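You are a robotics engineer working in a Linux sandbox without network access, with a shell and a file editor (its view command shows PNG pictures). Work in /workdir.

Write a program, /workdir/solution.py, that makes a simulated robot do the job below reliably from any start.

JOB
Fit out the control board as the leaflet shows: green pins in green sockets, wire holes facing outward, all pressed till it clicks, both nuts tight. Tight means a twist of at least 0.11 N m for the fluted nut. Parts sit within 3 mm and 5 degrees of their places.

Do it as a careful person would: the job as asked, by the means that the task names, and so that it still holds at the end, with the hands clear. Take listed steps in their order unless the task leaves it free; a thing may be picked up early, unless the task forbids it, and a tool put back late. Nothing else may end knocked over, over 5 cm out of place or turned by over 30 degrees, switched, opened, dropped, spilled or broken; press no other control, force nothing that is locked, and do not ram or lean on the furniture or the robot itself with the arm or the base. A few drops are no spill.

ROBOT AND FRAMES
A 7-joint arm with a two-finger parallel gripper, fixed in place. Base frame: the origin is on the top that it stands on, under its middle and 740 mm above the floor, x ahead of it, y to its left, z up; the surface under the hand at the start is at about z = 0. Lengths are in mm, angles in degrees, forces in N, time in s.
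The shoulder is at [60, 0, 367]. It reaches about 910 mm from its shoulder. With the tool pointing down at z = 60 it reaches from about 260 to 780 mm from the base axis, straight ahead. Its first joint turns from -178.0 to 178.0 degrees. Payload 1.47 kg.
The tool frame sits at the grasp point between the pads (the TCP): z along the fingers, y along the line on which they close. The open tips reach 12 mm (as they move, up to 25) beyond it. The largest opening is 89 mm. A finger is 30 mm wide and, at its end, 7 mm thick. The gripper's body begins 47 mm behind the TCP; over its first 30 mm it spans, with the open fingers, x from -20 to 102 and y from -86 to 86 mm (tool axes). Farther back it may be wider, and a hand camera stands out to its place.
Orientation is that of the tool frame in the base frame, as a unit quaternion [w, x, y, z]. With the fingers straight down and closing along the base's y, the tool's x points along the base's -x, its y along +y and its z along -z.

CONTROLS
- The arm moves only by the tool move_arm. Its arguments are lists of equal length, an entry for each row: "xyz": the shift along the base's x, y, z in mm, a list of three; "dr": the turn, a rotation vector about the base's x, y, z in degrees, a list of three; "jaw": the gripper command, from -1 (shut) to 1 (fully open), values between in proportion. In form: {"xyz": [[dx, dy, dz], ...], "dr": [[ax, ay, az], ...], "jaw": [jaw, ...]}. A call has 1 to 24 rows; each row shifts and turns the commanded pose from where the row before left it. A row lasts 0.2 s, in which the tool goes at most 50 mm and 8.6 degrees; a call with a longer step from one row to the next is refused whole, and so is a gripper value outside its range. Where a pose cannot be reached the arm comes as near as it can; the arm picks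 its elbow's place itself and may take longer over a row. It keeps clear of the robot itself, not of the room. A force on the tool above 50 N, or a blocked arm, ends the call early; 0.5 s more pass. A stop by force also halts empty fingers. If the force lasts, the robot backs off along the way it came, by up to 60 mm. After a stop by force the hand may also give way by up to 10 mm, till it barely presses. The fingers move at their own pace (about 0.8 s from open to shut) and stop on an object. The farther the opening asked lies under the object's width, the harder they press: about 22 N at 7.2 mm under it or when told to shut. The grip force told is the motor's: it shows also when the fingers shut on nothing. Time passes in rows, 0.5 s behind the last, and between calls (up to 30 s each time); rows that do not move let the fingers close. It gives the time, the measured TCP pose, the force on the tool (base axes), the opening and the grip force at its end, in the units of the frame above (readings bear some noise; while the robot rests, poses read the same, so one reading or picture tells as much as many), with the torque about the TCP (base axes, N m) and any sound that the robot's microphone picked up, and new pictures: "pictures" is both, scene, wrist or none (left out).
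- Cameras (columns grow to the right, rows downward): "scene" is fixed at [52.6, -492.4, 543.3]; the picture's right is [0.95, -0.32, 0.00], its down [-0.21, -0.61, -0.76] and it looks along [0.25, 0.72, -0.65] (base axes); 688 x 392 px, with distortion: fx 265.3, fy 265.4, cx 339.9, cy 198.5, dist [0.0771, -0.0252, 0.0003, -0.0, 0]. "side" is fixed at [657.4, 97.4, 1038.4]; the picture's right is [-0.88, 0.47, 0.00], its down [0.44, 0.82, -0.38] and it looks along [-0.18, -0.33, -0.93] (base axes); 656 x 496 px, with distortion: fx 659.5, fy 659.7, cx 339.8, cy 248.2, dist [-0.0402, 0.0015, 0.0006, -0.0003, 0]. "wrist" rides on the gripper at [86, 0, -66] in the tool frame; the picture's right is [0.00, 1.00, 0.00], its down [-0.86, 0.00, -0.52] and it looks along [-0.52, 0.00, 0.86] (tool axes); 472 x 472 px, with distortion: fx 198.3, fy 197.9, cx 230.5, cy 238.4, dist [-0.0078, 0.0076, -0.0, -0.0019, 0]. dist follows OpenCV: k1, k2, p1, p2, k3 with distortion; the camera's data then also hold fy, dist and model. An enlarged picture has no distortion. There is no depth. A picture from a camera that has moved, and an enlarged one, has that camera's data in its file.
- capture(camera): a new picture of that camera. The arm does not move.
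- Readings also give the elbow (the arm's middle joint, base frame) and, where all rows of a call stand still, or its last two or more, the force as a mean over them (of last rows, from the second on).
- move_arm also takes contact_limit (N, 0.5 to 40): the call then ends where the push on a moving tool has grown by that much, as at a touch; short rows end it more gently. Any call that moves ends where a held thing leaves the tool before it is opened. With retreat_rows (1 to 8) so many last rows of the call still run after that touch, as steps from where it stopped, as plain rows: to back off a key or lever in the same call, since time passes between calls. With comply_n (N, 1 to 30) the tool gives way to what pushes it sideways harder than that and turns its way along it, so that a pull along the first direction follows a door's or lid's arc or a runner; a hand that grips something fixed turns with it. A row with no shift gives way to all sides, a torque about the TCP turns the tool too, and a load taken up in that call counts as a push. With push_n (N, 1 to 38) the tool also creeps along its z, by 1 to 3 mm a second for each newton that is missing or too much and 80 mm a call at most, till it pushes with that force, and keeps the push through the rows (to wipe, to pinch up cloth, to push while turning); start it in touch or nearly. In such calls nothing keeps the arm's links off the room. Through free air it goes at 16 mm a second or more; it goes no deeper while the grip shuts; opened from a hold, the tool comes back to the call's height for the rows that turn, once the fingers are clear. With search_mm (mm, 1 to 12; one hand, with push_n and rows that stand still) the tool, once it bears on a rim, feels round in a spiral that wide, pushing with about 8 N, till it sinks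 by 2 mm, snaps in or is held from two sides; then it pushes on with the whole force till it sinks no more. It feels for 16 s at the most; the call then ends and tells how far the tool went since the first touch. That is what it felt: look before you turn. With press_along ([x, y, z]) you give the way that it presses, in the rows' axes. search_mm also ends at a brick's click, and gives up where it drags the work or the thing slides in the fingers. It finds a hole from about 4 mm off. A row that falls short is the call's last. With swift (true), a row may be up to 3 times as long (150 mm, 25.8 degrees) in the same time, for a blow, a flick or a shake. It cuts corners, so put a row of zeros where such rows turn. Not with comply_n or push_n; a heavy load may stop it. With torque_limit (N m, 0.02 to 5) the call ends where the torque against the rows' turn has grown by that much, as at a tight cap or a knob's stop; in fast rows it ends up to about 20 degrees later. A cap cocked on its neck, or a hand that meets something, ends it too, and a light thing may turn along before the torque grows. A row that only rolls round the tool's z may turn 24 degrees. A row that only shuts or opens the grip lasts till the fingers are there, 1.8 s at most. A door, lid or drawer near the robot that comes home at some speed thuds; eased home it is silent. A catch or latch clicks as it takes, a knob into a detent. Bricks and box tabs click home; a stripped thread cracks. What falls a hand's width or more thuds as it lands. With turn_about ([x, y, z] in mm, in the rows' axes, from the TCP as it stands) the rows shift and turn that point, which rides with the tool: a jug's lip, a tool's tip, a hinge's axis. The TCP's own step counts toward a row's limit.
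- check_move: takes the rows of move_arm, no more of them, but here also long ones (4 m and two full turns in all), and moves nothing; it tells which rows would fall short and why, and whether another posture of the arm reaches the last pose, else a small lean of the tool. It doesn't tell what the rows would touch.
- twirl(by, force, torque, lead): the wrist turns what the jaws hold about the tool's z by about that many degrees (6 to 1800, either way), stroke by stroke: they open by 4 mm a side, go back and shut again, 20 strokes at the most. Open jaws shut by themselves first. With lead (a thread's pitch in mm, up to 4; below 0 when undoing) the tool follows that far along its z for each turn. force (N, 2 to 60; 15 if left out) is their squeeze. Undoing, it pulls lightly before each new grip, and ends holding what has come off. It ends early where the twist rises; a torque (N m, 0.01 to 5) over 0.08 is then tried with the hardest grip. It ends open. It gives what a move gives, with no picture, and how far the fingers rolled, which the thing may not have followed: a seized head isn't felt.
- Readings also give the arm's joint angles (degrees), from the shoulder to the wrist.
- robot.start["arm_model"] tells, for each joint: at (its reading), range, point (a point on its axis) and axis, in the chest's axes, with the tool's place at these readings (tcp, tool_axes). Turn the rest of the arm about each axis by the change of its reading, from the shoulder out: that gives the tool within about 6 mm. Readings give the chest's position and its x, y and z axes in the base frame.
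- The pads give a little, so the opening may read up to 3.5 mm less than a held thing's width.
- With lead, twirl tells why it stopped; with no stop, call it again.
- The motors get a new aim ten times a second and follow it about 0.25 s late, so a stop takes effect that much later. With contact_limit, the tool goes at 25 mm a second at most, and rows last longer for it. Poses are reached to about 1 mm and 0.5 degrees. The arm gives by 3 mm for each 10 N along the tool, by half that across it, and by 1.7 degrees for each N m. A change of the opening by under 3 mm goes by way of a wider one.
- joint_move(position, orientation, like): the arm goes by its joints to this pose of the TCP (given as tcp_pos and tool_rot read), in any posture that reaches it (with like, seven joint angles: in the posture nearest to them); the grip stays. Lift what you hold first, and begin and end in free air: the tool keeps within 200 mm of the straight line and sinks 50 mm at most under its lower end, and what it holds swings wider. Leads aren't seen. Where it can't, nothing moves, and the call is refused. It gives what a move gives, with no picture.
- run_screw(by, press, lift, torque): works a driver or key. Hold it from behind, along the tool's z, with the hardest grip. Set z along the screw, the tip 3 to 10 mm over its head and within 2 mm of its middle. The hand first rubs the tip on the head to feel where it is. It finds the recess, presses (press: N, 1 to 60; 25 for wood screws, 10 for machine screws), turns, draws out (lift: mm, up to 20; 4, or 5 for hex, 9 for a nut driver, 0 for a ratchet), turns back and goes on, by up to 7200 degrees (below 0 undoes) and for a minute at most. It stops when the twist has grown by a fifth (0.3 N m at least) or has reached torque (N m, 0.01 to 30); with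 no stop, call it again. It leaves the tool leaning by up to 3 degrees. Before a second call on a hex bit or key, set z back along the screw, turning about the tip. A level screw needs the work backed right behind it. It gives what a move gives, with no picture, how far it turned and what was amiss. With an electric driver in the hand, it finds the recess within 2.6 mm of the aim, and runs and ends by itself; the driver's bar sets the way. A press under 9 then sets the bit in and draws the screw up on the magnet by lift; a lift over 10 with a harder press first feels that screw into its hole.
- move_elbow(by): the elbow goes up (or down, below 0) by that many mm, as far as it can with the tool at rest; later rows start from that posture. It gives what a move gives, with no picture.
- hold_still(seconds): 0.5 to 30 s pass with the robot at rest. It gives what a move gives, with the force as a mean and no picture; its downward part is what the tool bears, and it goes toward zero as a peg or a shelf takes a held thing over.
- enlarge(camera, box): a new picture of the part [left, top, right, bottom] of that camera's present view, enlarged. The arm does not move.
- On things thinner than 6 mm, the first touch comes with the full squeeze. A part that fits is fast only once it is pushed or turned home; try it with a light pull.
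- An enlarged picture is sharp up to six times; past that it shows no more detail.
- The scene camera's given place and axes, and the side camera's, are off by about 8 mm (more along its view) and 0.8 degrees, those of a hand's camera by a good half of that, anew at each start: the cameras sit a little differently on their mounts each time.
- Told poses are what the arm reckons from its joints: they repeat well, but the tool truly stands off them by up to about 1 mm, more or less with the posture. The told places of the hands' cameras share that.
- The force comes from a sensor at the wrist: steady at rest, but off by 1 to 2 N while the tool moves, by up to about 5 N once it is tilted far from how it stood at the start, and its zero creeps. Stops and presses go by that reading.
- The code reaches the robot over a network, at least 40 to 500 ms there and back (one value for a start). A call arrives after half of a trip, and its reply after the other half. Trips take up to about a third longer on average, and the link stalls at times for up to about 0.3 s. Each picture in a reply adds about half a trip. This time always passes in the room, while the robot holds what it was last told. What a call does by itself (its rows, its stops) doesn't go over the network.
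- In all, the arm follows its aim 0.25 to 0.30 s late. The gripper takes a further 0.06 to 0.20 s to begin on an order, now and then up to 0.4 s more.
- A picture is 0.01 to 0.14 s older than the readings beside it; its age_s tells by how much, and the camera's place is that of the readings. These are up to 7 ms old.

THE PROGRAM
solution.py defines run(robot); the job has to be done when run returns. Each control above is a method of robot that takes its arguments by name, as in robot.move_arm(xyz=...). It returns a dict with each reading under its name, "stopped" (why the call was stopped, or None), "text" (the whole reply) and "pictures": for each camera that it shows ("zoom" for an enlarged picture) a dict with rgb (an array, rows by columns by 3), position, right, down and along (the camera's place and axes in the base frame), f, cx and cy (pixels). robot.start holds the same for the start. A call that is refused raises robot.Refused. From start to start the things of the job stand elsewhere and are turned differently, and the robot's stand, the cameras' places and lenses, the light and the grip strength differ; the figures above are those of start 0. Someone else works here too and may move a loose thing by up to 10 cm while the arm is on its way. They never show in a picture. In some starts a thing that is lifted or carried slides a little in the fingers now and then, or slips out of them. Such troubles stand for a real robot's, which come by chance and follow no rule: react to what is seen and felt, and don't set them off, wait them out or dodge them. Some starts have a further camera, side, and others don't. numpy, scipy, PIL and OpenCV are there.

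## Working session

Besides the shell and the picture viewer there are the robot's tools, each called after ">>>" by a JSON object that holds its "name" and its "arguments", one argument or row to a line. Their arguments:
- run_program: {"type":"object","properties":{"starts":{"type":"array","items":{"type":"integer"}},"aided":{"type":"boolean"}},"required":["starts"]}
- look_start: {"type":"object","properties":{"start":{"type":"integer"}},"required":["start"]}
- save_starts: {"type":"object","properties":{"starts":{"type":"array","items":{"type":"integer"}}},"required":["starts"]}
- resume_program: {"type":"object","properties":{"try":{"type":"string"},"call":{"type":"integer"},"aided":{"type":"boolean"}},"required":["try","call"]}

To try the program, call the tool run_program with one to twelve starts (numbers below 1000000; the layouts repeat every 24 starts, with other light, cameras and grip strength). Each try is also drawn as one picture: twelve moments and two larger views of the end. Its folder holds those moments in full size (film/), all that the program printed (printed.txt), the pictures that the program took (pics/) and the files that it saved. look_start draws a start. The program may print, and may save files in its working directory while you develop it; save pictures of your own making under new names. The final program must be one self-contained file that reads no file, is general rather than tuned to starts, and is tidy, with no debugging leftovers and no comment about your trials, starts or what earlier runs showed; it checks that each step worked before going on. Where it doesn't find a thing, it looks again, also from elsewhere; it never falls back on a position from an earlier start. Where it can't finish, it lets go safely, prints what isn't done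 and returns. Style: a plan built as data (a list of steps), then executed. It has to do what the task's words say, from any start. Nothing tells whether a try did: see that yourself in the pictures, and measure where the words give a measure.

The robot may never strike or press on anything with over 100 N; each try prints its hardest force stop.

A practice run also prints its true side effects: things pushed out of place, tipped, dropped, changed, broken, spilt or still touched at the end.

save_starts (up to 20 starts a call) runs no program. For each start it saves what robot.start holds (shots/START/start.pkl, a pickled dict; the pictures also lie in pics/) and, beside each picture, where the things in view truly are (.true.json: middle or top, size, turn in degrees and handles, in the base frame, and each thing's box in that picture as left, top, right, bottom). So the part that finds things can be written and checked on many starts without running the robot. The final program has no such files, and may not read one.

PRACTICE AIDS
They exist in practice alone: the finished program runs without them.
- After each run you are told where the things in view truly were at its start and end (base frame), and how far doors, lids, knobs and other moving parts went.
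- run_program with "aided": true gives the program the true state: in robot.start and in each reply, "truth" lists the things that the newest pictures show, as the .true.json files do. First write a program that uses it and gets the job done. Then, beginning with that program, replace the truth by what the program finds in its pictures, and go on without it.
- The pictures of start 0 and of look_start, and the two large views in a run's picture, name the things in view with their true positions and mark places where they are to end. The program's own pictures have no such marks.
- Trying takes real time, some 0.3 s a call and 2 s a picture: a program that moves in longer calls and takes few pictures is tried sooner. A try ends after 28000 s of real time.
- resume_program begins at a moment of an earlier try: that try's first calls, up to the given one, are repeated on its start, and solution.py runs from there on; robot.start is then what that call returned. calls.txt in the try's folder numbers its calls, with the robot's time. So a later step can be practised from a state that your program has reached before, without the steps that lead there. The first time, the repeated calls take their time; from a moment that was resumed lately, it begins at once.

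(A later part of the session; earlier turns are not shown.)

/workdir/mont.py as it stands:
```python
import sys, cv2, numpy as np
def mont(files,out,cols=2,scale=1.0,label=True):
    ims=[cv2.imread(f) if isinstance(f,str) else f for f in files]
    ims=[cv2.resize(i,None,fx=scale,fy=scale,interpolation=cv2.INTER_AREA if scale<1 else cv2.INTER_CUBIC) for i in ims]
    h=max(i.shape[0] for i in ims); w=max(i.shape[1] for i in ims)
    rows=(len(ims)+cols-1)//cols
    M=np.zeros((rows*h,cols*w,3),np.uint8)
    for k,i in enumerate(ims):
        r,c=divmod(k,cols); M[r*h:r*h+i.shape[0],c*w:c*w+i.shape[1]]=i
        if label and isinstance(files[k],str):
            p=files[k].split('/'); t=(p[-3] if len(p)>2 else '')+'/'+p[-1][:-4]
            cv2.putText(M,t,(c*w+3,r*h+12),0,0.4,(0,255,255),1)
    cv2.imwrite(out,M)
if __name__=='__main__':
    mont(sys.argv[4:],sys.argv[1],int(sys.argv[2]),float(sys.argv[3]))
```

>>> {"name": "run_program", "arguments": {
  "starts": [132,133,134,135,136,137,138,139,140,141,142,143]
}}

```text
start 132: the program ran to its end; ended at 1609 s after 1024 calls; force stops 0; side effects: none; picture: runs/039_start132/film.png
truly, at the start (base frame, mm): control board middle [495.0, 62.0, 31.0], turned -133.0 degrees; tall spacer middle [580.0, 172.0, 16.0], turned -49.0 degrees; tall spacer middle [652.0, 114.0, 16.0], turned 20.0 degrees; fan bracket middle [420.0, -79.0, 7.0], turned -49.0 degrees; axis driver middle [572.0, -42.0, 11.0], turned 174.0 degrees; axis driver middle [441.0, 196.0, 11.0], turned -164.0 degrees; axis driver middle [645.0, 299.0, 11.0], turned -144.0 degrees; extruder driver middle [597.0, 215.0, 11.0], turned -125.0 degrees; extruder driver middle [475.0, 324.0, 11.0], turned 171.0 degrees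; radio module middle [773.0, 286.0, 7.0], turned 157.0 degrees; terminal block middle [498.0, 235.0, 12.0], turned 108.0 degrees; terminal block middle [388.0, -149.0, 12.0], turned 163.0 degrees; terminal block middle [386.0, 266.0, 12.0], turned -5.0 degrees; flat fuse middle [366.0, 136.0, 3.0], turned 55.0 degrees; flat fuse middle [223.0, -136.0, 3.0], turned -151.0 degrees; fluted nut middle [329.0, -129.0, 6.0], turned -38.0 degrees
truly, at the end (base frame, mm): control board middle [493.0, 62.0, 31.0], turned -132.0 degrees; tall spacer middle [540.0, 127.0, 32.0], turned -28.0 degrees; tall spacer middle [432.0, 9.0, 32.0], turned -22.0 degrees; fan bracket middle [486.0, 69.0, 54.0], turned 48.0 degrees; axis driver middle [504.0, 89.0, 29.0], turned -132.0 degrees; axis driver middle [522.0, 109.0, 29.0], turned -133.0 degrees; axis driver middle [486.0, 69.0, 29.0], turned -132.0 degrees; extruder driver middle [450.0, 29.0, 29.0], turned -133.0 degrees; extruder driver middle [468.0, 49.0, 29.0], turned -132.0 degrees; radio module middle [401.0, 51.0, 25.0], turned -132.0 degrees; terminal block middle [498.0, 158.0, 28.0], turned -132.0 degrees; terminal block middle [478.0, 136.0, 28.0], turned -132.0 degrees; terminal block middle [458.0, 113.0, 28.0], turned -133.0 degrees; flat fuse middle [438.0, 91.0, 28.0], turned 48.0 degrees; flat fuse middle [422.0, 73.0, 28.0], turned 48.0 degrees; fluted nut middle [540.0, 128.0, 61.0], turned -48.0 degrees
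driver in X: the hand was stopped: stopped in row 17: the held thing left the tool; the commanded pose is now the measured one
The board is fitted out.

start 133: the program ran to its end; ended at 1955 s after 1218 calls; force stops 0; side effects: none; picture: runs/039_start133/film.png
truly, at the start (base frame, mm): control board middle [449.0, -310.0, 31.0], turned 175.0 degrees; tall spacer middle [701.0, -193.0, 16.0], turned 162.0 degrees; tall spacer middle [600.0, -368.0, 16.0], turned -7.0 degrees; fan bracket middle [295.0, -361.0, 7.0], turned -90.0 degrees; axis driver middle [611.0, -216.0, 11.0], turned -131.0 degrees; axis driver middle [737.0, -279.0, 11.0], turned 33.0 degrees; axis driver middle [399.0, -166.0, 11.0], turned 118.0 degrees; extruder driver middle [596.0, -79.0, 11.0], turned -124.0 degrees; extruder driver middle [636.0, -396.0, 11.0], turned -99.0 degrees; radio module middle [747.0, -376.0, 7.0], turned 39.0 degrees; terminal block middle [273.0, -163.0, 12.0], turned -38.0 degrees; terminal block middle [241.0, -357.0, 12.0], turned -72.0 degrees; terminal block middle [314.0, -79.0, 12.0], turned -136.0 degrees; flat fuse middle [150.0, -122.0, 3.0], turned -81.0 degrees; flat fuse middle [367.0, -121.0, 3.0], turned -161.0 degrees; fluted nut middle [214.0, -311.0, 6.0], turned 0.0 degrees
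truly, at the end (base frame, mm): control board middle [448.0, -310.0, 31.0], turned 175.0 degrees; tall spacer middle [369.0, -293.0, 32.0], turned -173.0 degrees; tall spacer middle [529.0, -306.0, 32.0], turned 27.0 degrees; fan bracket middle [449.0, -300.0, 54.0], turned -5.0 degrees; axis driver middle [502.0, -304.0, 29.0], turned 176.0 degrees; axis driver middle [449.0, -300.0, 29.0], turned 176.0 degrees; axis driver middle [475.0, -302.0, 29.0], turned 175.0 degrees; extruder driver middle [422.0, -298.0, 29.0], turned 176.0 degrees; extruder driver middle [395.0, -295.0, 29.0], turned 176.0 degrees; radio module middle [383.0, -244.0, 25.0], turned 175.0 degrees; terminal block middle [497.0, -252.0, 28.0], turned 175.0 degrees; terminal block middle [526.0, -255.0, 28.0], turned 175.0 degrees; terminal block middle [467.0, -250.0, 28.0], turned 175.0 degrees; flat fuse middle [437.0, -248.0, 28.0], turned -5.0 degrees; flat fuse middle [413.0, -246.0, 28.0], turned -5.0 degrees; fluted nut middle [369.0, -293.0, 61.0], turned -21.0 degrees
terminal block in HOT: the hand was stopped: stopped in row 12: the held thing left the tool; the commanded pose is now the measured one
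The board is fitted out.

start 134: the program ran to its end; ended at 1801 s after 897 calls; force stops 0; side effects: none; picture: runs/039_start134/film.png
truly, at the start (base frame, mm): control board middle [454.0, -288.0, 31.0], turned -173.0 degrees; tall spacer middle [528.0, -142.0, 16.0], turned -34.0 degrees; tall spacer middle [636.0, -144.0, 16.0], turned 64.0 degrees; fan bracket middle [297.0, -306.0, 7.0], turned -89.0 degrees; axis driver middle [741.0, -390.0, 11.0], turned -59.0 degrees; axis driver middle [730.0, -192.0, 11.0], turned 49.0 degrees; axis driver middle [739.0, -109.0, 11.0], turned 155.0 degrees; extruder driver middle [637.0, -270.0, 11.0], turned 135.0 degrees; extruder driver middle [670.0, -201.0, 11.0], turned 19.0 degrees; radio module middle [632.0, -315.0, 7.0], turned 39.0 degrees; terminal block middle [214.0, -252.0, 12.0], turned -102.0 degrees; terminal block middle [441.0, -120.0, 12.0], turned 131.0 degrees; terminal block middle [375.0, -136.0, 12.0], turned -133.0 degrees; flat fuse middle [215.0, -75.0, 3.0], turned -16.0 degrees; flat fuse middle [361.0, -62.0, 3.0], turned 132.0 degrees; fluted nut middle [443.0, 16.0, 6.0], turned -151.0 degrees
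truly, at the end (base frame, mm): control board middle [454.0, -288.0, 31.0], turned -173.0 degrees; tall spacer middle [532.0, -269.0, 32.0], turned 4.0 degrees; tall spacer middle [374.0, -288.0, 32.0], turned -11.0 degrees; fan bracket middle [453.0, -278.0, 54.0], turned 7.0 degrees; axis driver middle [453.0, -278.0, 29.0], turned -174.0 degrees; axis driver middle [479.0, -275.0, 29.0], turned -173.0 degrees; axis driver middle [506.0, -272.0, 29.0], turned -173.0 degrees; extruder driver middle [426.0, -282.0, 29.0], turned -173.0 degrees; extruder driver middle [399.0, -285.0, 29.0], turned -172.0 degrees; radio module middle [377.0, -237.0, 25.0], turned -173.0 degrees; terminal block middle [490.0, -222.0, 28.0], turned -173.0 degrees; terminal block middle [520.0, -218.0, 28.0], turned -173.0 degrees; terminal block middle [460.0, -226.0, 28.0], turned -173.0 degrees; flat fuse middle [431.0, -230.0, 28.0], turned 7.0 degrees; flat fuse middle [407.0, -233.0, 28.0], turned 7.0 degrees; fluted nut middle [532.0, -268.0, 61.0], turned 156.0 degrees
The board is fitted out.

start 135: the program ran to its end; ended at 2059 s after 1057 calls; force stops 0; side effects: none; picture: runs/039_start135/film.png
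truly, at the start (base frame, mm): control board middle [313.0, 400.0, 31.0], turned -90.0 degrees; tall spacer middle [438.0, 374.0, 16.0], turned -47.0 degrees; tall spacer middle [219.0, 639.0, 16.0], turned 0.0 degrees; fan bracket middle [365.0, 251.0, 7.0], turned -1.0 degrees; axis driver middle [352.0, 754.0, 11.0], turned -48.0 degrees; axis driver middle [430.0, 742.0, 11.0], turned 82.0 degrees; axis driver middle [270.0, 667.0, 11.0], turned -61.0 degrees; extruder driver middle [129.0, 374.0, 11.0], turned -43.0 degrees; extruder driver middle [446.0, 573.0, 11.0], turned 5.0 degrees; radio module middle [181.0, 503.0, 7.0], turned -62.0 degrees; terminal block middle [82.0, 375.0, 12.0], turned 152.0 degrees; terminal block middle [230.0, 607.0, 12.0], turned 119.0 degrees; terminal block middle [272.0, 198.0, 12.0], turned -107.0 degrees; flat fuse middle [154.0, 312.0, 3.0], turned 84.0 degrees; flat fuse middle [374.0, 121.0, 3.0], turned -80.0 degrees; fluted nut middle [308.0, 85.0, 6.0], turned -104.0 degrees
truly, at the end (base frame, mm): control board middle [312.0, 400.0, 31.0], turned -90.0 degrees; tall spacer middle [302.0, 480.0, 32.0], turned 167.0 degrees; tall spacer middle [303.0, 320.0, 32.0], turned 1.0 degrees; fan bracket middle [303.0, 400.0, 54.0], turned 90.0 degrees; axis driver middle [302.0, 400.0, 29.0], turned -90.0 degrees; axis driver middle [302.0, 427.0, 29.0], turned -90.0 degrees; axis driver middle [302.0, 454.0, 29.0], turned -90.0 degrees; extruder driver middle [303.0, 373.0, 29.0], turned -90.0 degrees; extruder driver middle [303.0, 346.0, 29.0], turned -90.0 degrees; radio module middle [252.0, 329.0, 25.0], turned -90.0 degrees; terminal block middle [251.0, 473.0, 28.0], turned -90.0 degrees; terminal block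 middle [251.0, 443.0, 28.0], turned -90.0 degrees; terminal block middle [251.0, 413.0, 28.0], turned -90.0 degrees; flat fuse middle [252.0, 383.0, 28.0], turned 91.0 degrees; flat fuse middle [252.0, 359.0, 28.0], turned 91.0 degrees; fluted nut middle [303.0, 320.0, 61.0], turned -83.0 degrees
first spacer: the spacer did not come up with the hand
The board is fitted out.

start 136: the program ran to its end; ended at 1557 s after 1000 calls; force stops 0; side effects: none; picture: runs/039_start136/film.png
truly, at the start (base frame, mm): control board middle [410.0, -301.0, 31.0], turned 179.0 degrees; tall spacer middle [675.0, -356.0, 16.0], turned -24.0 degrees; tall spacer middle [567.0, -348.0, 16.0], turned 102.0 degrees; fan bracket middle [436.0, -66.0, 7.0], turned 165.0 degrees; axis driver middle [689.0, -428.0, 11.0], turned 78.0 degrees; axis driver middle [739.0, -180.0, 11.0], turned 132.0 degrees; axis driver middle [571.0, -275.0, 11.0], turned 21.0 degrees; extruder driver middle [575.0, -83.0, 11.0], turned -84.0 degrees; extruder driver middle [694.0, -293.0, 11.0], turned 56.0 degrees; radio module middle [531.0, -179.0, 7.0], turned -76.0 degrees; terminal block middle [242.0, -298.0, 12.0], turned 51.0 degrees; terminal block middle [116.0, -290.0, 12.0], turned -33.0 degrees; terminal block middle [274.0, -387.0, 12.0], turned -64.0 degrees; flat fuse middle [245.0, -145.0, 3.0], turned -25.0 degrees; flat fuse middle [144.0, -384.0, 3.0], turned 161.0 degrees; fluted nut middle [128.0, -154.0, 6.0], turned -111.0 degrees
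truly, at the end (base frame, mm): control board middle [409.0, -300.0, 31.0], turned 179.0 degrees; tall spacer middle [329.0, -289.0, 32.0], turned -83.0 degrees; tall spacer middle [490.0, -291.0, 32.0], turned 131.0 degrees; fan bracket middle [410.0, -290.0, 54.0], turned 179.0 degrees; axis driver middle [409.0, -290.0, 29.0], turned 179.0 degrees; axis driver middle [436.0, -290.0, 29.0], turned 179.0 degrees; axis driver middle [463.0, -291.0, 29.0], turned 179.0 degrees; extruder driver middle [382.0, -290.0, 29.0], turned 179.0 degrees; extruder driver middle [355.0, -289.0, 29.0], turned 180.0 degrees; radio module middle [340.0, -238.0, 26.0], turned 179.0 degrees; terminal block middle [484.0, -240.0, 28.0], turned 179.0 degrees; terminal block middle [454.0, -240.0, 28.0], turned 179.0 degrees; terminal block middle [424.0, -239.0, 28.0], turned 179.0 degrees; flat fuse middle [394.0, -239.0, 28.0], turned 0.0 degrees; flat fuse middle [370.0, -239.0, 28.0], turned -1.0 degrees; fluted nut middle [329.0, -289.0, 61.0], turned 44.0 degrees
The board is fitted out.

start 137: the program ran to its end; ended at 1614 s after 955 calls; force stops 0; side effects: none; picture: runs/039_start137/film.png
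truly, at the start (base frame, mm): control board middle [447.0, -297.0, 31.0], turned -180.0 degrees; tall spacer middle [739.0, -188.0, 16.0], turned -47.0 degrees; tall spacer middle [525.0, -93.0, 16.0], turned 26.0 degrees; fan bracket middle [288.0, -278.0, 7.0], turned -94.0 degrees; axis driver middle [393.0, -109.0, 11.0], turned 165.0 degrees; axis driver middle [581.0, -27.0, 11.0], turned 78.0 degrees; axis driver middle [616.0, -236.0, 11.0], turned 142.0 degrees; extruder driver middle [573.0, -175.0, 11.0], turned 122.0 degrees; extruder driver middle [601.0, -118.0, 11.0], turned -133.0 degrees; radio module middle [708.0, -278.0, 7.0], turned 79.0 degrees; terminal block middle [427.0, -55.0, 12.0], turned -156.0 degrees; terminal block middle [156.0, -248.0, 12.0], turned -149.0 degrees; terminal block middle [271.0, -33.0, 12.0], turned 89.0 degrees; flat fuse middle [197.0, -252.0, 3.0], turned -108.0 degrees; flat fuse middle [123.0, -311.0, 3.0], turned -45.0 degrees; fluted nut middle [161.0, -40.0, 6.0], turned -87.0 degrees
truly, at the end (base frame, mm): control board middle [446.0, -297.0, 31.0], turned -180.0 degrees; tall spacer middle [367.0, -287.0, 32.0], turned -17.0 degrees; tall spacer middle [527.0, -287.0, 32.0], turned 32.0 degrees; fan bracket middle [447.0, -287.0, 54.0], turned 0.0 degrees; axis driver middle [446.0, -287.0, 29.0], turned 180.0 degrees; axis driver middle [500.0, -287.0, 29.0], turned 180.0 degrees; axis driver middle [473.0, -287.0, 29.0], turned -180.0 degrees; extruder driver middle [419.0, -287.0, 29.0], turned -180.0 degrees; extruder driver middle [392.0, -287.0, 29.0], turned 180.0 degrees; radio module middle [376.0, -236.0, 26.0], turned 180.0 degrees; terminal block middle [520.0, -236.0, 28.0], turned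 -180.0 degrees; terminal block middle [490.0, -236.0, 28.0], turned -180.0 degrees; terminal block middle [460.0, -236.0, 28.0], turned -179.0 degrees; flat fuse middle [430.0, -236.0, 28.0], turned 0.0 degrees; flat fuse middle [406.0, -236.0, 28.0], turned 0.0 degrees; fluted nut middle [366.0, -287.0, 61.0], turned -115.0 degrees
terminal block in HOT: the orange terminal block is not where it was expected
The board is fitted out.

start 138: the program ran to its end; ended at 1832 s after 1022 calls; force stops 0; side effects: none; picture: runs/039_start138/film.png
truly, at the start (base frame, mm): control board middle [386.0, -317.0, 31.0], turned 178.0 degrees; tall spacer middle [663.0, -118.0, 16.0], turned -42.0 degrees; tall spacer middle [575.0, -173.0, 16.0], turned -99.0 degrees; fan bracket middle [237.0, -343.0, 7.0], turned -88.0 degrees; axis driver middle [739.0, -296.0, 11.0], turned 138.0 degrees; axis driver middle [620.0, -284.0, 11.0], turned 164.0 degrees; axis driver middle [580.0, -384.0, 11.0], turned 171.0 degrees; extruder driver middle [319.0, -171.0, 11.0], turned 59.0 degrees; extruder driver middle [532.0, -400.0, 11.0], turned -74.0 degrees; radio module middle [621.0, -351.0, 7.0], turned -166.0 degrees; terminal block middle [266.0, -23.0, 12.0], turned -171.0 degrees; terminal block middle [327.0, -85.0, 12.0], turned -133.0 degrees; terminal block middle [381.0, -168.0, 12.0], turned 103.0 degrees; flat fuse middle [186.0, -184.0, 10.0], turned 163.0 degrees; flat fuse middle [156.0, -273.0, 3.0], turned -108.0 degrees; fluted nut middle [433.0, -137.0, 6.0], turned 116.0 degrees
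truly, at the end (base frame, mm): control board middle [384.0, -317.0, 31.0], turned 178.0 degrees; tall spacer middle [305.0, -305.0, 32.0], turned -131.0 degrees; tall spacer middle [465.0, -310.0, 32.0], turned -93.0 degrees; fan bracket middle [385.0, -307.0, 54.0], turned -2.0 degrees; axis driver middle [385.0, -307.0, 29.0], turned 179.0 degrees; axis driver middle [439.0, -308.0, 29.0], turned 179.0 degrees; axis driver middle [412.0, -308.0, 29.0], turned 178.0 degrees; extruder driver middle [331.0, -305.0, 29.0], turned 178.0 degrees; extruder driver middle [358.0, -306.0, 29.0], turned 178.0 degrees; radio module middle [316.0, -254.0, 26.0], turned 178.0 degrees; terminal block middle [430.0, -257.0, 28.0], turned 178.0 degrees; terminal block middle [460.0, -258.0, 28.0], turned 178.0 degrees; terminal block middle [400.0, -256.0, 28.0], turned 178.0 degrees; flat fuse middle [370.0, -256.0, 28.0], turned -1.0 degrees; flat fuse middle [346.0, -255.0, 28.0], turned -2.0 degrees; fluted nut middle [465.0, -309.0, 61.0], turned 74.0 degrees
fuse in 15A: the blue fuse could not be gripped where it lay
fuse in 10A: the hand was stopped: stopped in row 14: the held thing left the tool; the commanded pose is now the measured one
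The board is fitted out.

start 139: the program ran to its end; ended at 1715 s after 1030 calls; force stops 0; side effects: none; picture: runs/039_start139/film.png
truly, at the start (base frame, mm): control board middle [465.0, -314.0, 31.0], turned -180.0 degrees; tall spacer middle [351.0, -433.0, 16.0], turned 152.0 degrees; tall spacer middle [796.0, -324.0, 16.0], turned 124.0 degrees; fan bracket middle [293.0, -347.0, 7.0], turned -96.0 degrees; axis driver middle [696.0, -302.0, 11.0], turned -20.0 degrees; axis driver middle [468.0, -154.0, 11.0], turned 112.0 degrees; axis driver middle [756.0, -238.0, 11.0], turned 158.0 degrees; extruder driver middle [597.0, -212.0, 11.0], turned 164.0 degrees; extruder driver middle [393.0, -435.0, 11.0], turned -176.0 degrees; radio module middle [572.0, -149.0, 7.0], turned -102.0 degrees; terminal block middle [125.0, -298.0, 12.0], turned -167.0 degrees; terminal block middle [233.0, -21.0, 12.0], turned 16.0 degrees; terminal block middle [387.0, -191.0, 12.0], turned 138.0 degrees; flat fuse middle [380.0, -132.0, 3.0], turned 10.0 degrees; flat fuse middle [192.0, -327.0, 3.0], turned 174.0 degrees; fluted nut middle [332.0, -86.0, 6.0], turned 19.0 degrees
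truly, at the end (base frame, mm): control board middle [464.0, -313.0, 31.0], turned -179.0 degrees; tall spacer middle [544.0, -302.0, 32.0], turned 128.0 degrees; tall spacer middle [384.0, -304.0, 32.0], turned 144.0 degrees; fan bracket middle [465.0, -303.0, 54.0], turned 1.0 degrees; axis driver middle [491.0, -302.0, 29.0], turned -180.0 degrees; axis driver middle [518.0, -302.0, 29.0], turned -180.0 degrees; axis driver middle [464.0, -303.0, 29.0], turned -179.0 degrees; extruder driver middle [410.0, -303.0, 29.0], turned -180.0 degrees; extruder driver middle [437.0, -303.0, 29.0], turned -179.0 degrees; radio module middle [394.0, -253.0, 25.0], turned -179.0 degrees; terminal block middle [538.0, -251.0, 28.0], turned -180.0 degrees; terminal block middle [508.0, -251.0, 28.0], turned -179.0 degrees; terminal block middle [478.0, -252.0, 28.0], turned -180.0 degrees; flat fuse middle [448.0, -252.0, 28.0], turned 1.0 degrees; flat fuse middle [424.0, -253.0, 28.0], turned 0.0 degrees; fluted nut middle [384.0, -303.0, 61.0], turned -37.0 degrees
driver in X: the axis driver is not where it was expected
driver in Z: the part does not sit home
The board is fitted out.

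start 140: the program ran to its end; ended at 1623 s after 984 calls; force stops 0; side effects: none; picture: runs/039_start140/film.png
truly, at the start (base frame, mm): control board middle [395.0, -260.0, 31.0], turned 177.0 degrees; tall spacer middle [456.0, -130.0, 16.0], turned 75.0 degrees; tall spacer middle [563.0, -266.0, 16.0], turned -58.0 degrees; fan bracket middle [243.0, -290.0, 7.0], turned -88.0 degrees; axis driver middle [519.0, -136.0, 11.0], turned -168.0 degrees; axis driver middle [574.0, -338.0, 11.0], turned 77.0 degrees; axis driver middle [529.0, -32.0, 11.0], turned 108.0 degrees; extruder driver middle [519.0, -381.0, 11.0], turned -74.0 degrees; extruder driver middle [308.0, -71.0, 11.0], turned 78.0 degrees; radio module middle [575.0, -142.0, 7.0], turned 36.0 degrees; terminal block middle [419.0, -128.0, 12.0], turned 73.0 degrees; terminal block middle [442.0, -47.0, 12.0], turned 126.0 degrees; terminal block middle [365.0, -141.0, 12.0], turned -170.0 degrees; flat fuse middle [183.0, -214.0, 3.0], turned 168.0 degrees; flat fuse middle [265.0, -103.0, 3.0], turned 48.0 degrees; fluted nut middle [224.0, -84.0, 6.0], turned 87.0 degrees
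truly, at the end (base frame, mm): control board middle [394.0, -259.0, 31.0], turned 178.0 degrees; tall spacer middle [474.0, -253.0, 32.0], turned 9.0 degrees; tall spacer middle [315.0, -246.0, 32.0], turned 174.0 degrees; fan bracket middle [395.0, -249.0, 54.0], turned -2.0 degrees; axis driver middle [448.0, -252.0, 29.0], turned 178.0 degrees; axis driver middle [394.0, -249.0, 29.0], turned 178.0 degrees; axis driver middle [421.0, -250.0, 29.0], turned 178.0 degrees; extruder driver middle [367.0, -248.0, 29.0], turned 178.0 degrees; extruder driver middle [340.0, -247.0, 29.0], turned 177.0 degrees; radio module middle [326.0, -196.0, 25.0], turned 177.0 degrees; terminal block middle [440.0, -200.0, 28.0], turned 177.0 degrees; terminal block middle [470.0, -202.0, 28.0], turned 178.0 degrees; terminal block middle [410.0, -199.0, 28.0], turned 178.0 degrees; flat fuse middle [380.0, -198.0, 28.0], turned -2.0 degrees; flat fuse middle [356.0, -197.0, 28.0], turned -2.0 degrees; fluted nut middle [314.0, -246.0, 61.0], turned 10.0 degrees
first spacer: the arm did not get there: the held thing left the tool; the commanded pose is now the measured one
The board is fitted out.

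start 141: the program ran to its end; ended at 2325 s after 1292 calls; force stops 0; side effects: none; picture: runs/039_start141/film.png
truly, at the start (base frame, mm): control board middle [517.0, 107.0, 31.0], turned -130.0 degrees; tall spacer middle [563.0, 318.0, 16.0], turned -33.0 degrees; tall spacer middle [535.0, 392.0, 16.0], turned -47.0 degrees; fan bracket middle [410.0, -7.0, 7.0], turned -47.0 degrees; axis driver middle [828.0, 246.0, 11.0], turned -172.0 degrees; axis driver middle [360.0, 182.0, 11.0], turned 3.0 degrees; axis driver middle [720.0, 313.0, 11.0], turned -132.0 degrees; extruder driver middle [287.0, 145.0, 11.0], turned 62.0 degrees; extruder driver middle [628.0, 386.0, 11.0], turned -88.0 degrees; radio module middle [661.0, 181.0, 7.0], turned 9.0 degrees; terminal block middle [358.0, 314.0, 12.0], turned -47.0 degrees; terminal block middle [287.0, 208.0, 12.0], turned 142.0 degrees; terminal block middle [234.0, 191.0, 12.0], turned 1.0 degrees; flat fuse middle [221.0, 122.0, 3.0], turned 106.0 degrees; flat fuse middle [356.0, -57.0, 3.0], turned -134.0 degrees; fluted nut middle [295.0, -55.0, 6.0], turned -176.0 degrees
truly, at the end (base frame, mm): control board middle [515.0, 107.0, 31.0], turned -129.0 degrees; tall spacer middle [559.0, 175.0, 32.0], turned -11.0 degrees; tall spacer middle [457.0, 52.0, 32.0], turned -50.0 degrees; fan bracket middle [508.0, 114.0, 54.0], turned 51.0 degrees; axis driver middle [508.0, 113.0, 29.0], turned -130.0 degrees; axis driver middle [542.0, 155.0, 29.0], turned -130.0 degrees; axis driver middle [525.0, 134.0, 29.0], turned -130.0 degrees; extruder driver middle [473.0, 72.0, 29.0], turned -130.0 degrees; extruder driver middle [490.0, 93.0, 29.0], turned -129.0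 degrees; radio module middle [424.0, 92.0, 25.0], turned -130.0 degrees; terminal block middle [515.0, 203.0, 28.0], turned -130.0 degrees; terminal block middle [496.0, 180.0, 28.0], turned -129.0 degrees; terminal block middle [477.0, 157.0, 28.0], turned -129.0 degrees; flat fuse middle [458.0, 133.0, 28.0], turned -130.0 degrees; flat fuse middle [443.0, 115.0, 28.0], turned 51.0 degrees; fluted nut middle [457.0, 52.0, 61.0], turned -139.0 degrees
driver in Y: the axis driver is not where it was expected
fuse in 15A: the arm did not get there: the held thing left the tool; the commanded pose is now the measured one
radio module: the arm did not get there: the held thing left the tool; the commanded pose is now the measured one
second nut: the arm did not get there: the held thing left the tool; the commanded pose is now the measured one
fan: the arm did not get there: the held thing left the tool; the commanded pose is now the measured one
The board is fitted out.

start 142: the program ran to its end; ended at 1964 s after 1028 calls; force stops 0; side effects: none; picture: runs/039_start142/film.png
truly, at the start (base frame, mm): control board middle [445.0, -317.0, 31.0], turned -179.0 degrees; tall spacer middle [748.0, -185.0, 16.0], turned -177.0 degrees; tall spacer middle [572.0, -397.0, 16.0], turned 95.0 degrees; fan bracket middle [217.0, -361.0, 7.0], turned 2.0 degrees; axis driver middle [682.0, -351.0, 11.0], turned 11.0 degrees; axis driver middle [615.0, -158.0, 11.0], turned -15.0 degrees; axis driver middle [639.0, -402.0, 11.0], turned -18.0 degrees; extruder driver middle [681.0, -76.0, 11.0], turned -11.0 degrees; extruder driver middle [591.0, -344.0, 11.0], turned -178.0 degrees; radio module middle [779.0, -289.0, 7.0], turned 31.0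 degrees; terminal block middle [578.0, -211.0, 12.0], turned 50.0 degrees; terminal block middle [176.0, -271.0, 12.0], turned 112.0 degrees; terminal block middle [265.0, -263.0, 12.0], turned 52.0 degrees; flat fuse middle [383.0, -150.0, 3.0], turned -25.0 degrees; flat fuse middle [475.0, -181.0, 3.0], turned 70.0 degrees; fluted nut middle [221.0, -275.0, 6.0], turned 147.0 degrees
truly, at the end (base frame, mm): control board middle [444.0, -316.0, 31.0], turned -179.0 degrees; tall spacer middle [363.0, -308.0, 32.0], turned 124.0 degrees; tall spacer middle [524.0, -305.0, 32.0], turned 132.0 degrees; fan bracket middle [443.0, -306.0, 54.0], turned 1.0 degrees; axis driver middle [444.0, -306.0, 29.0], turned -179.0 degrees; axis driver middle [498.0, -305.0, 29.0], turned -179.0 degrees; axis driver middle [471.0, -305.0, 29.0], turned -179.0 degrees; extruder driver middle [417.0, -306.0, 29.0], turned -179.0 degrees; extruder driver middle [390.0, -307.0, 29.0], turned -179.0 degrees; radio module middle [373.0, -256.0, 25.0], turned -179.0 degrees; terminal block middle [517.0, -254.0, 28.0], turned -179.0 degrees; terminal block middle [487.0, -254.0, 28.0], turned -179.0 degrees; terminal block middle [457.0, -255.0, 28.0], turned -179.0 degrees; flat fuse middle [427.0, -256.0, 28.0], turned 1.0 degrees; flat fuse middle [403.0, -256.0, 28.0], turned 0.0 degrees; fluted nut middle [524.0, -304.0, 61.0], turned 137.0 degrees
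driver in E0: the extruder driver is not where it was expected
The board is fitted out.

start 143: the program ran to its end; ended at 1443 s after 925 calls; force stops 0; side effects: none; picture: runs/039_start143/film.png
truly, at the start (base frame, mm): control board middle [499.0, 51.0, 31.0], turned -135.0 degrees; tall spacer middle [545.0, 250.0, 16.0], turned 165.0 degrees; tall spacer middle [671.0, 179.0, 16.0], turned -158.0 degrees; fan bracket middle [410.0, -78.0, 7.0], turned -47.0 degrees; axis driver middle [529.0, -89.0, 11.0], turned -46.0 degrees; axis driver middle [655.0, 94.0, 11.0], turned -54.0 degrees; axis driver middle [588.0, 210.0, 11.0], turned 150.0 degrees; extruder driver middle [532.0, 209.0, 11.0], turned 6.0 degrees; extruder driver middle [761.0, 315.0, 11.0], turned -16.0 degrees; radio module middle [426.0, 252.0, 7.0], turned -97.0 degrees; terminal block middle [229.0, 101.0, 12.0], turned 57.0 degrees; terminal block middle [346.0, -114.0, 12.0], turned 44.0 degrees; terminal block middle [302.0, 118.0, 12.0], turned 44.0 degrees; flat fuse middle [275.0, -93.0, 3.0], turned 29.0 degrees; flat fuse middle [276.0, -187.0, 3.0], turned -117.0 degrees; fluted nut middle [243.0, -154.0, 6.0], turned -146.0 degrees
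truly, at the end (base frame, mm): control board middle [498.0, 50.0, 31.0], turned -135.0 degrees; tall spacer middle [547.0, 115.0, 32.0], turned -168.0 degrees; tall spacer middle [435.0, 0.0, 32.0], turned 133.0 degrees; fan bracket middle [491.0, 57.0, 54.0], turned 46.0 degrees; axis driver middle [529.0, 96.0, 29.0], turned -134.0 degrees; axis driver middle [491.0, 57.0, 29.0], turned -135.0 degrees; axis driver middle [510.0, 77.0, 29.0], turned -134.0 degrees; extruder driver middle [472.0, 38.0, 29.0], turned -135.0 degrees; extruder driver middle [453.0, 19.0, 29.0], turned -135.0 degrees; radio module middle [406.0, 43.0, 25.0], turned -135.0 degrees; terminal block middle [485.0, 125.0, 28.0], turned -134.0 degrees; terminal block middle [506.0, 146.0, 28.0], turned -134.0 degrees; terminal block middle [464.0, 103.0, 28.0], turned -135.0 degrees; flat fuse middle [444.0, 82.0, 28.0], turned 45.0 degrees; flat fuse middle [427.0, 64.0, 28.0], turned 46.0 degrees; fluted nut middle [435.0, 0.0, 61.0], turned -107.0 degrees
second nut: the hand was stopped: stopped in row 6: the force on the tool changed by as much as was asked; the commanded pose now lies on the row's line, as far along as the tool got
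The board is fitted out.
```

```bash
cd /workdir && cat t_end.py; python3 t_end.py runs/039_start13[2-7] && cp m.jpg tmp/end_a.jpg; python3 t_end.py runs/039_start13[89] runs/039_start14* && cp m.jpg tmp/end_b.jpg; ls runs/039_start141 runs/039_start141/film
```

```text
import sys,glob,re,cv2,numpy as np
from mont import mont
files=[]
for run in sys.argv[1:]:
    calls=[l.split() for l in open(f'runs/{run}/calls.txt')]
    z=sorted(glob.glob(f'runs/{run}/pics/*_zoom.png'),key=lambda f:int(re.findall(r'(\d+)_zoom',f)[0]))
    en=[k for k,c in enumerate(calls) if c[-1]=='enlarge']
    tw=[k for k,c in enumerate(calls) if c[-1]=='twirl']
    last=[t for t,u in zip(tw,tw[1:]+[1e9]) if u-t>25]
    pick=[]
    for t in last[-2:]:
        j=next(i for i,k in enumerate(en) if k>t); pick.append(z[j+1])
    print(run,len(z),len(en),tw)
    files+=pick+[z[-16],z[-5]]
mont(files,'m.jpg',8,0.48)
runs/039_start141:
calls.txt
film
film.png
pics
printed.txt
solution.py

runs/039_start141/film:
00_0s.png
01_49s.png
02_126s.png
03_200s.png
04_323s.png
05_505s.png
06_776s.png
07_959s.png
08_1184s.png
09_1461s.png
10_1950s.png
11_2325s.png
Traceback (most recent call last):
  File "/workdir/t_end.py", line 5, in <module>
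    calls=[l.split() for l in open(f'runs/{run}/calls.txt')]
                              ~~~~^^^^^^^^^^^^^^^^^^^^^^^^^
FileNotFoundError: [Errno 2] No such file or directory: 'runs/runs/039_start132/calls.txt'
Traceback (most recent call last):
  File "/workdir/t_end.py", line 5, in <module>
    calls=[l.split() for l in open(f'runs/{run}/calls.txt')]
                              ~~~~^^^^^^^^^^^^^^^^^^^^^^^^^
FileNotFoundError: [Errno 2] No such file or directory: 'runs/runs/039_start138/calls.txt'
```

```bash
cd /workdir && python3 t_end.py 039_start13{2,3,4,5,6,7} && cp m.jpg tmp/end_a.jpg; python3 t_end.py 039_start13{8,9} 039_start14{0,1,2,3} && cp m.jpg tmp/end_b.jpg
```

```text
039_start132 358 358 [868, 878, 946, 958]
039_start133 485 485 [1087, 1097, 1135, 1147]
039_start134 312 312 [765, 775, 815, 825]
039_start135 329 329 [900, 912, 979, 991]
039_start136 327 327 [841, 851, 916, 928]
039_start137 325 325 [794, 806, 874, 886]
039_start138 331 331 [889, 901, 944, 956]
039_start139 354 354 [895, 907, 949, 959]
039_start140 335 335 [824, 836, 902, 914]
039_start141 378 378 [1045, 1056, 1151, 1163]
039_start142 355 355 [870, 880, 949, 961]
039_start143 313 313 [753, 763, 843, 857]
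```

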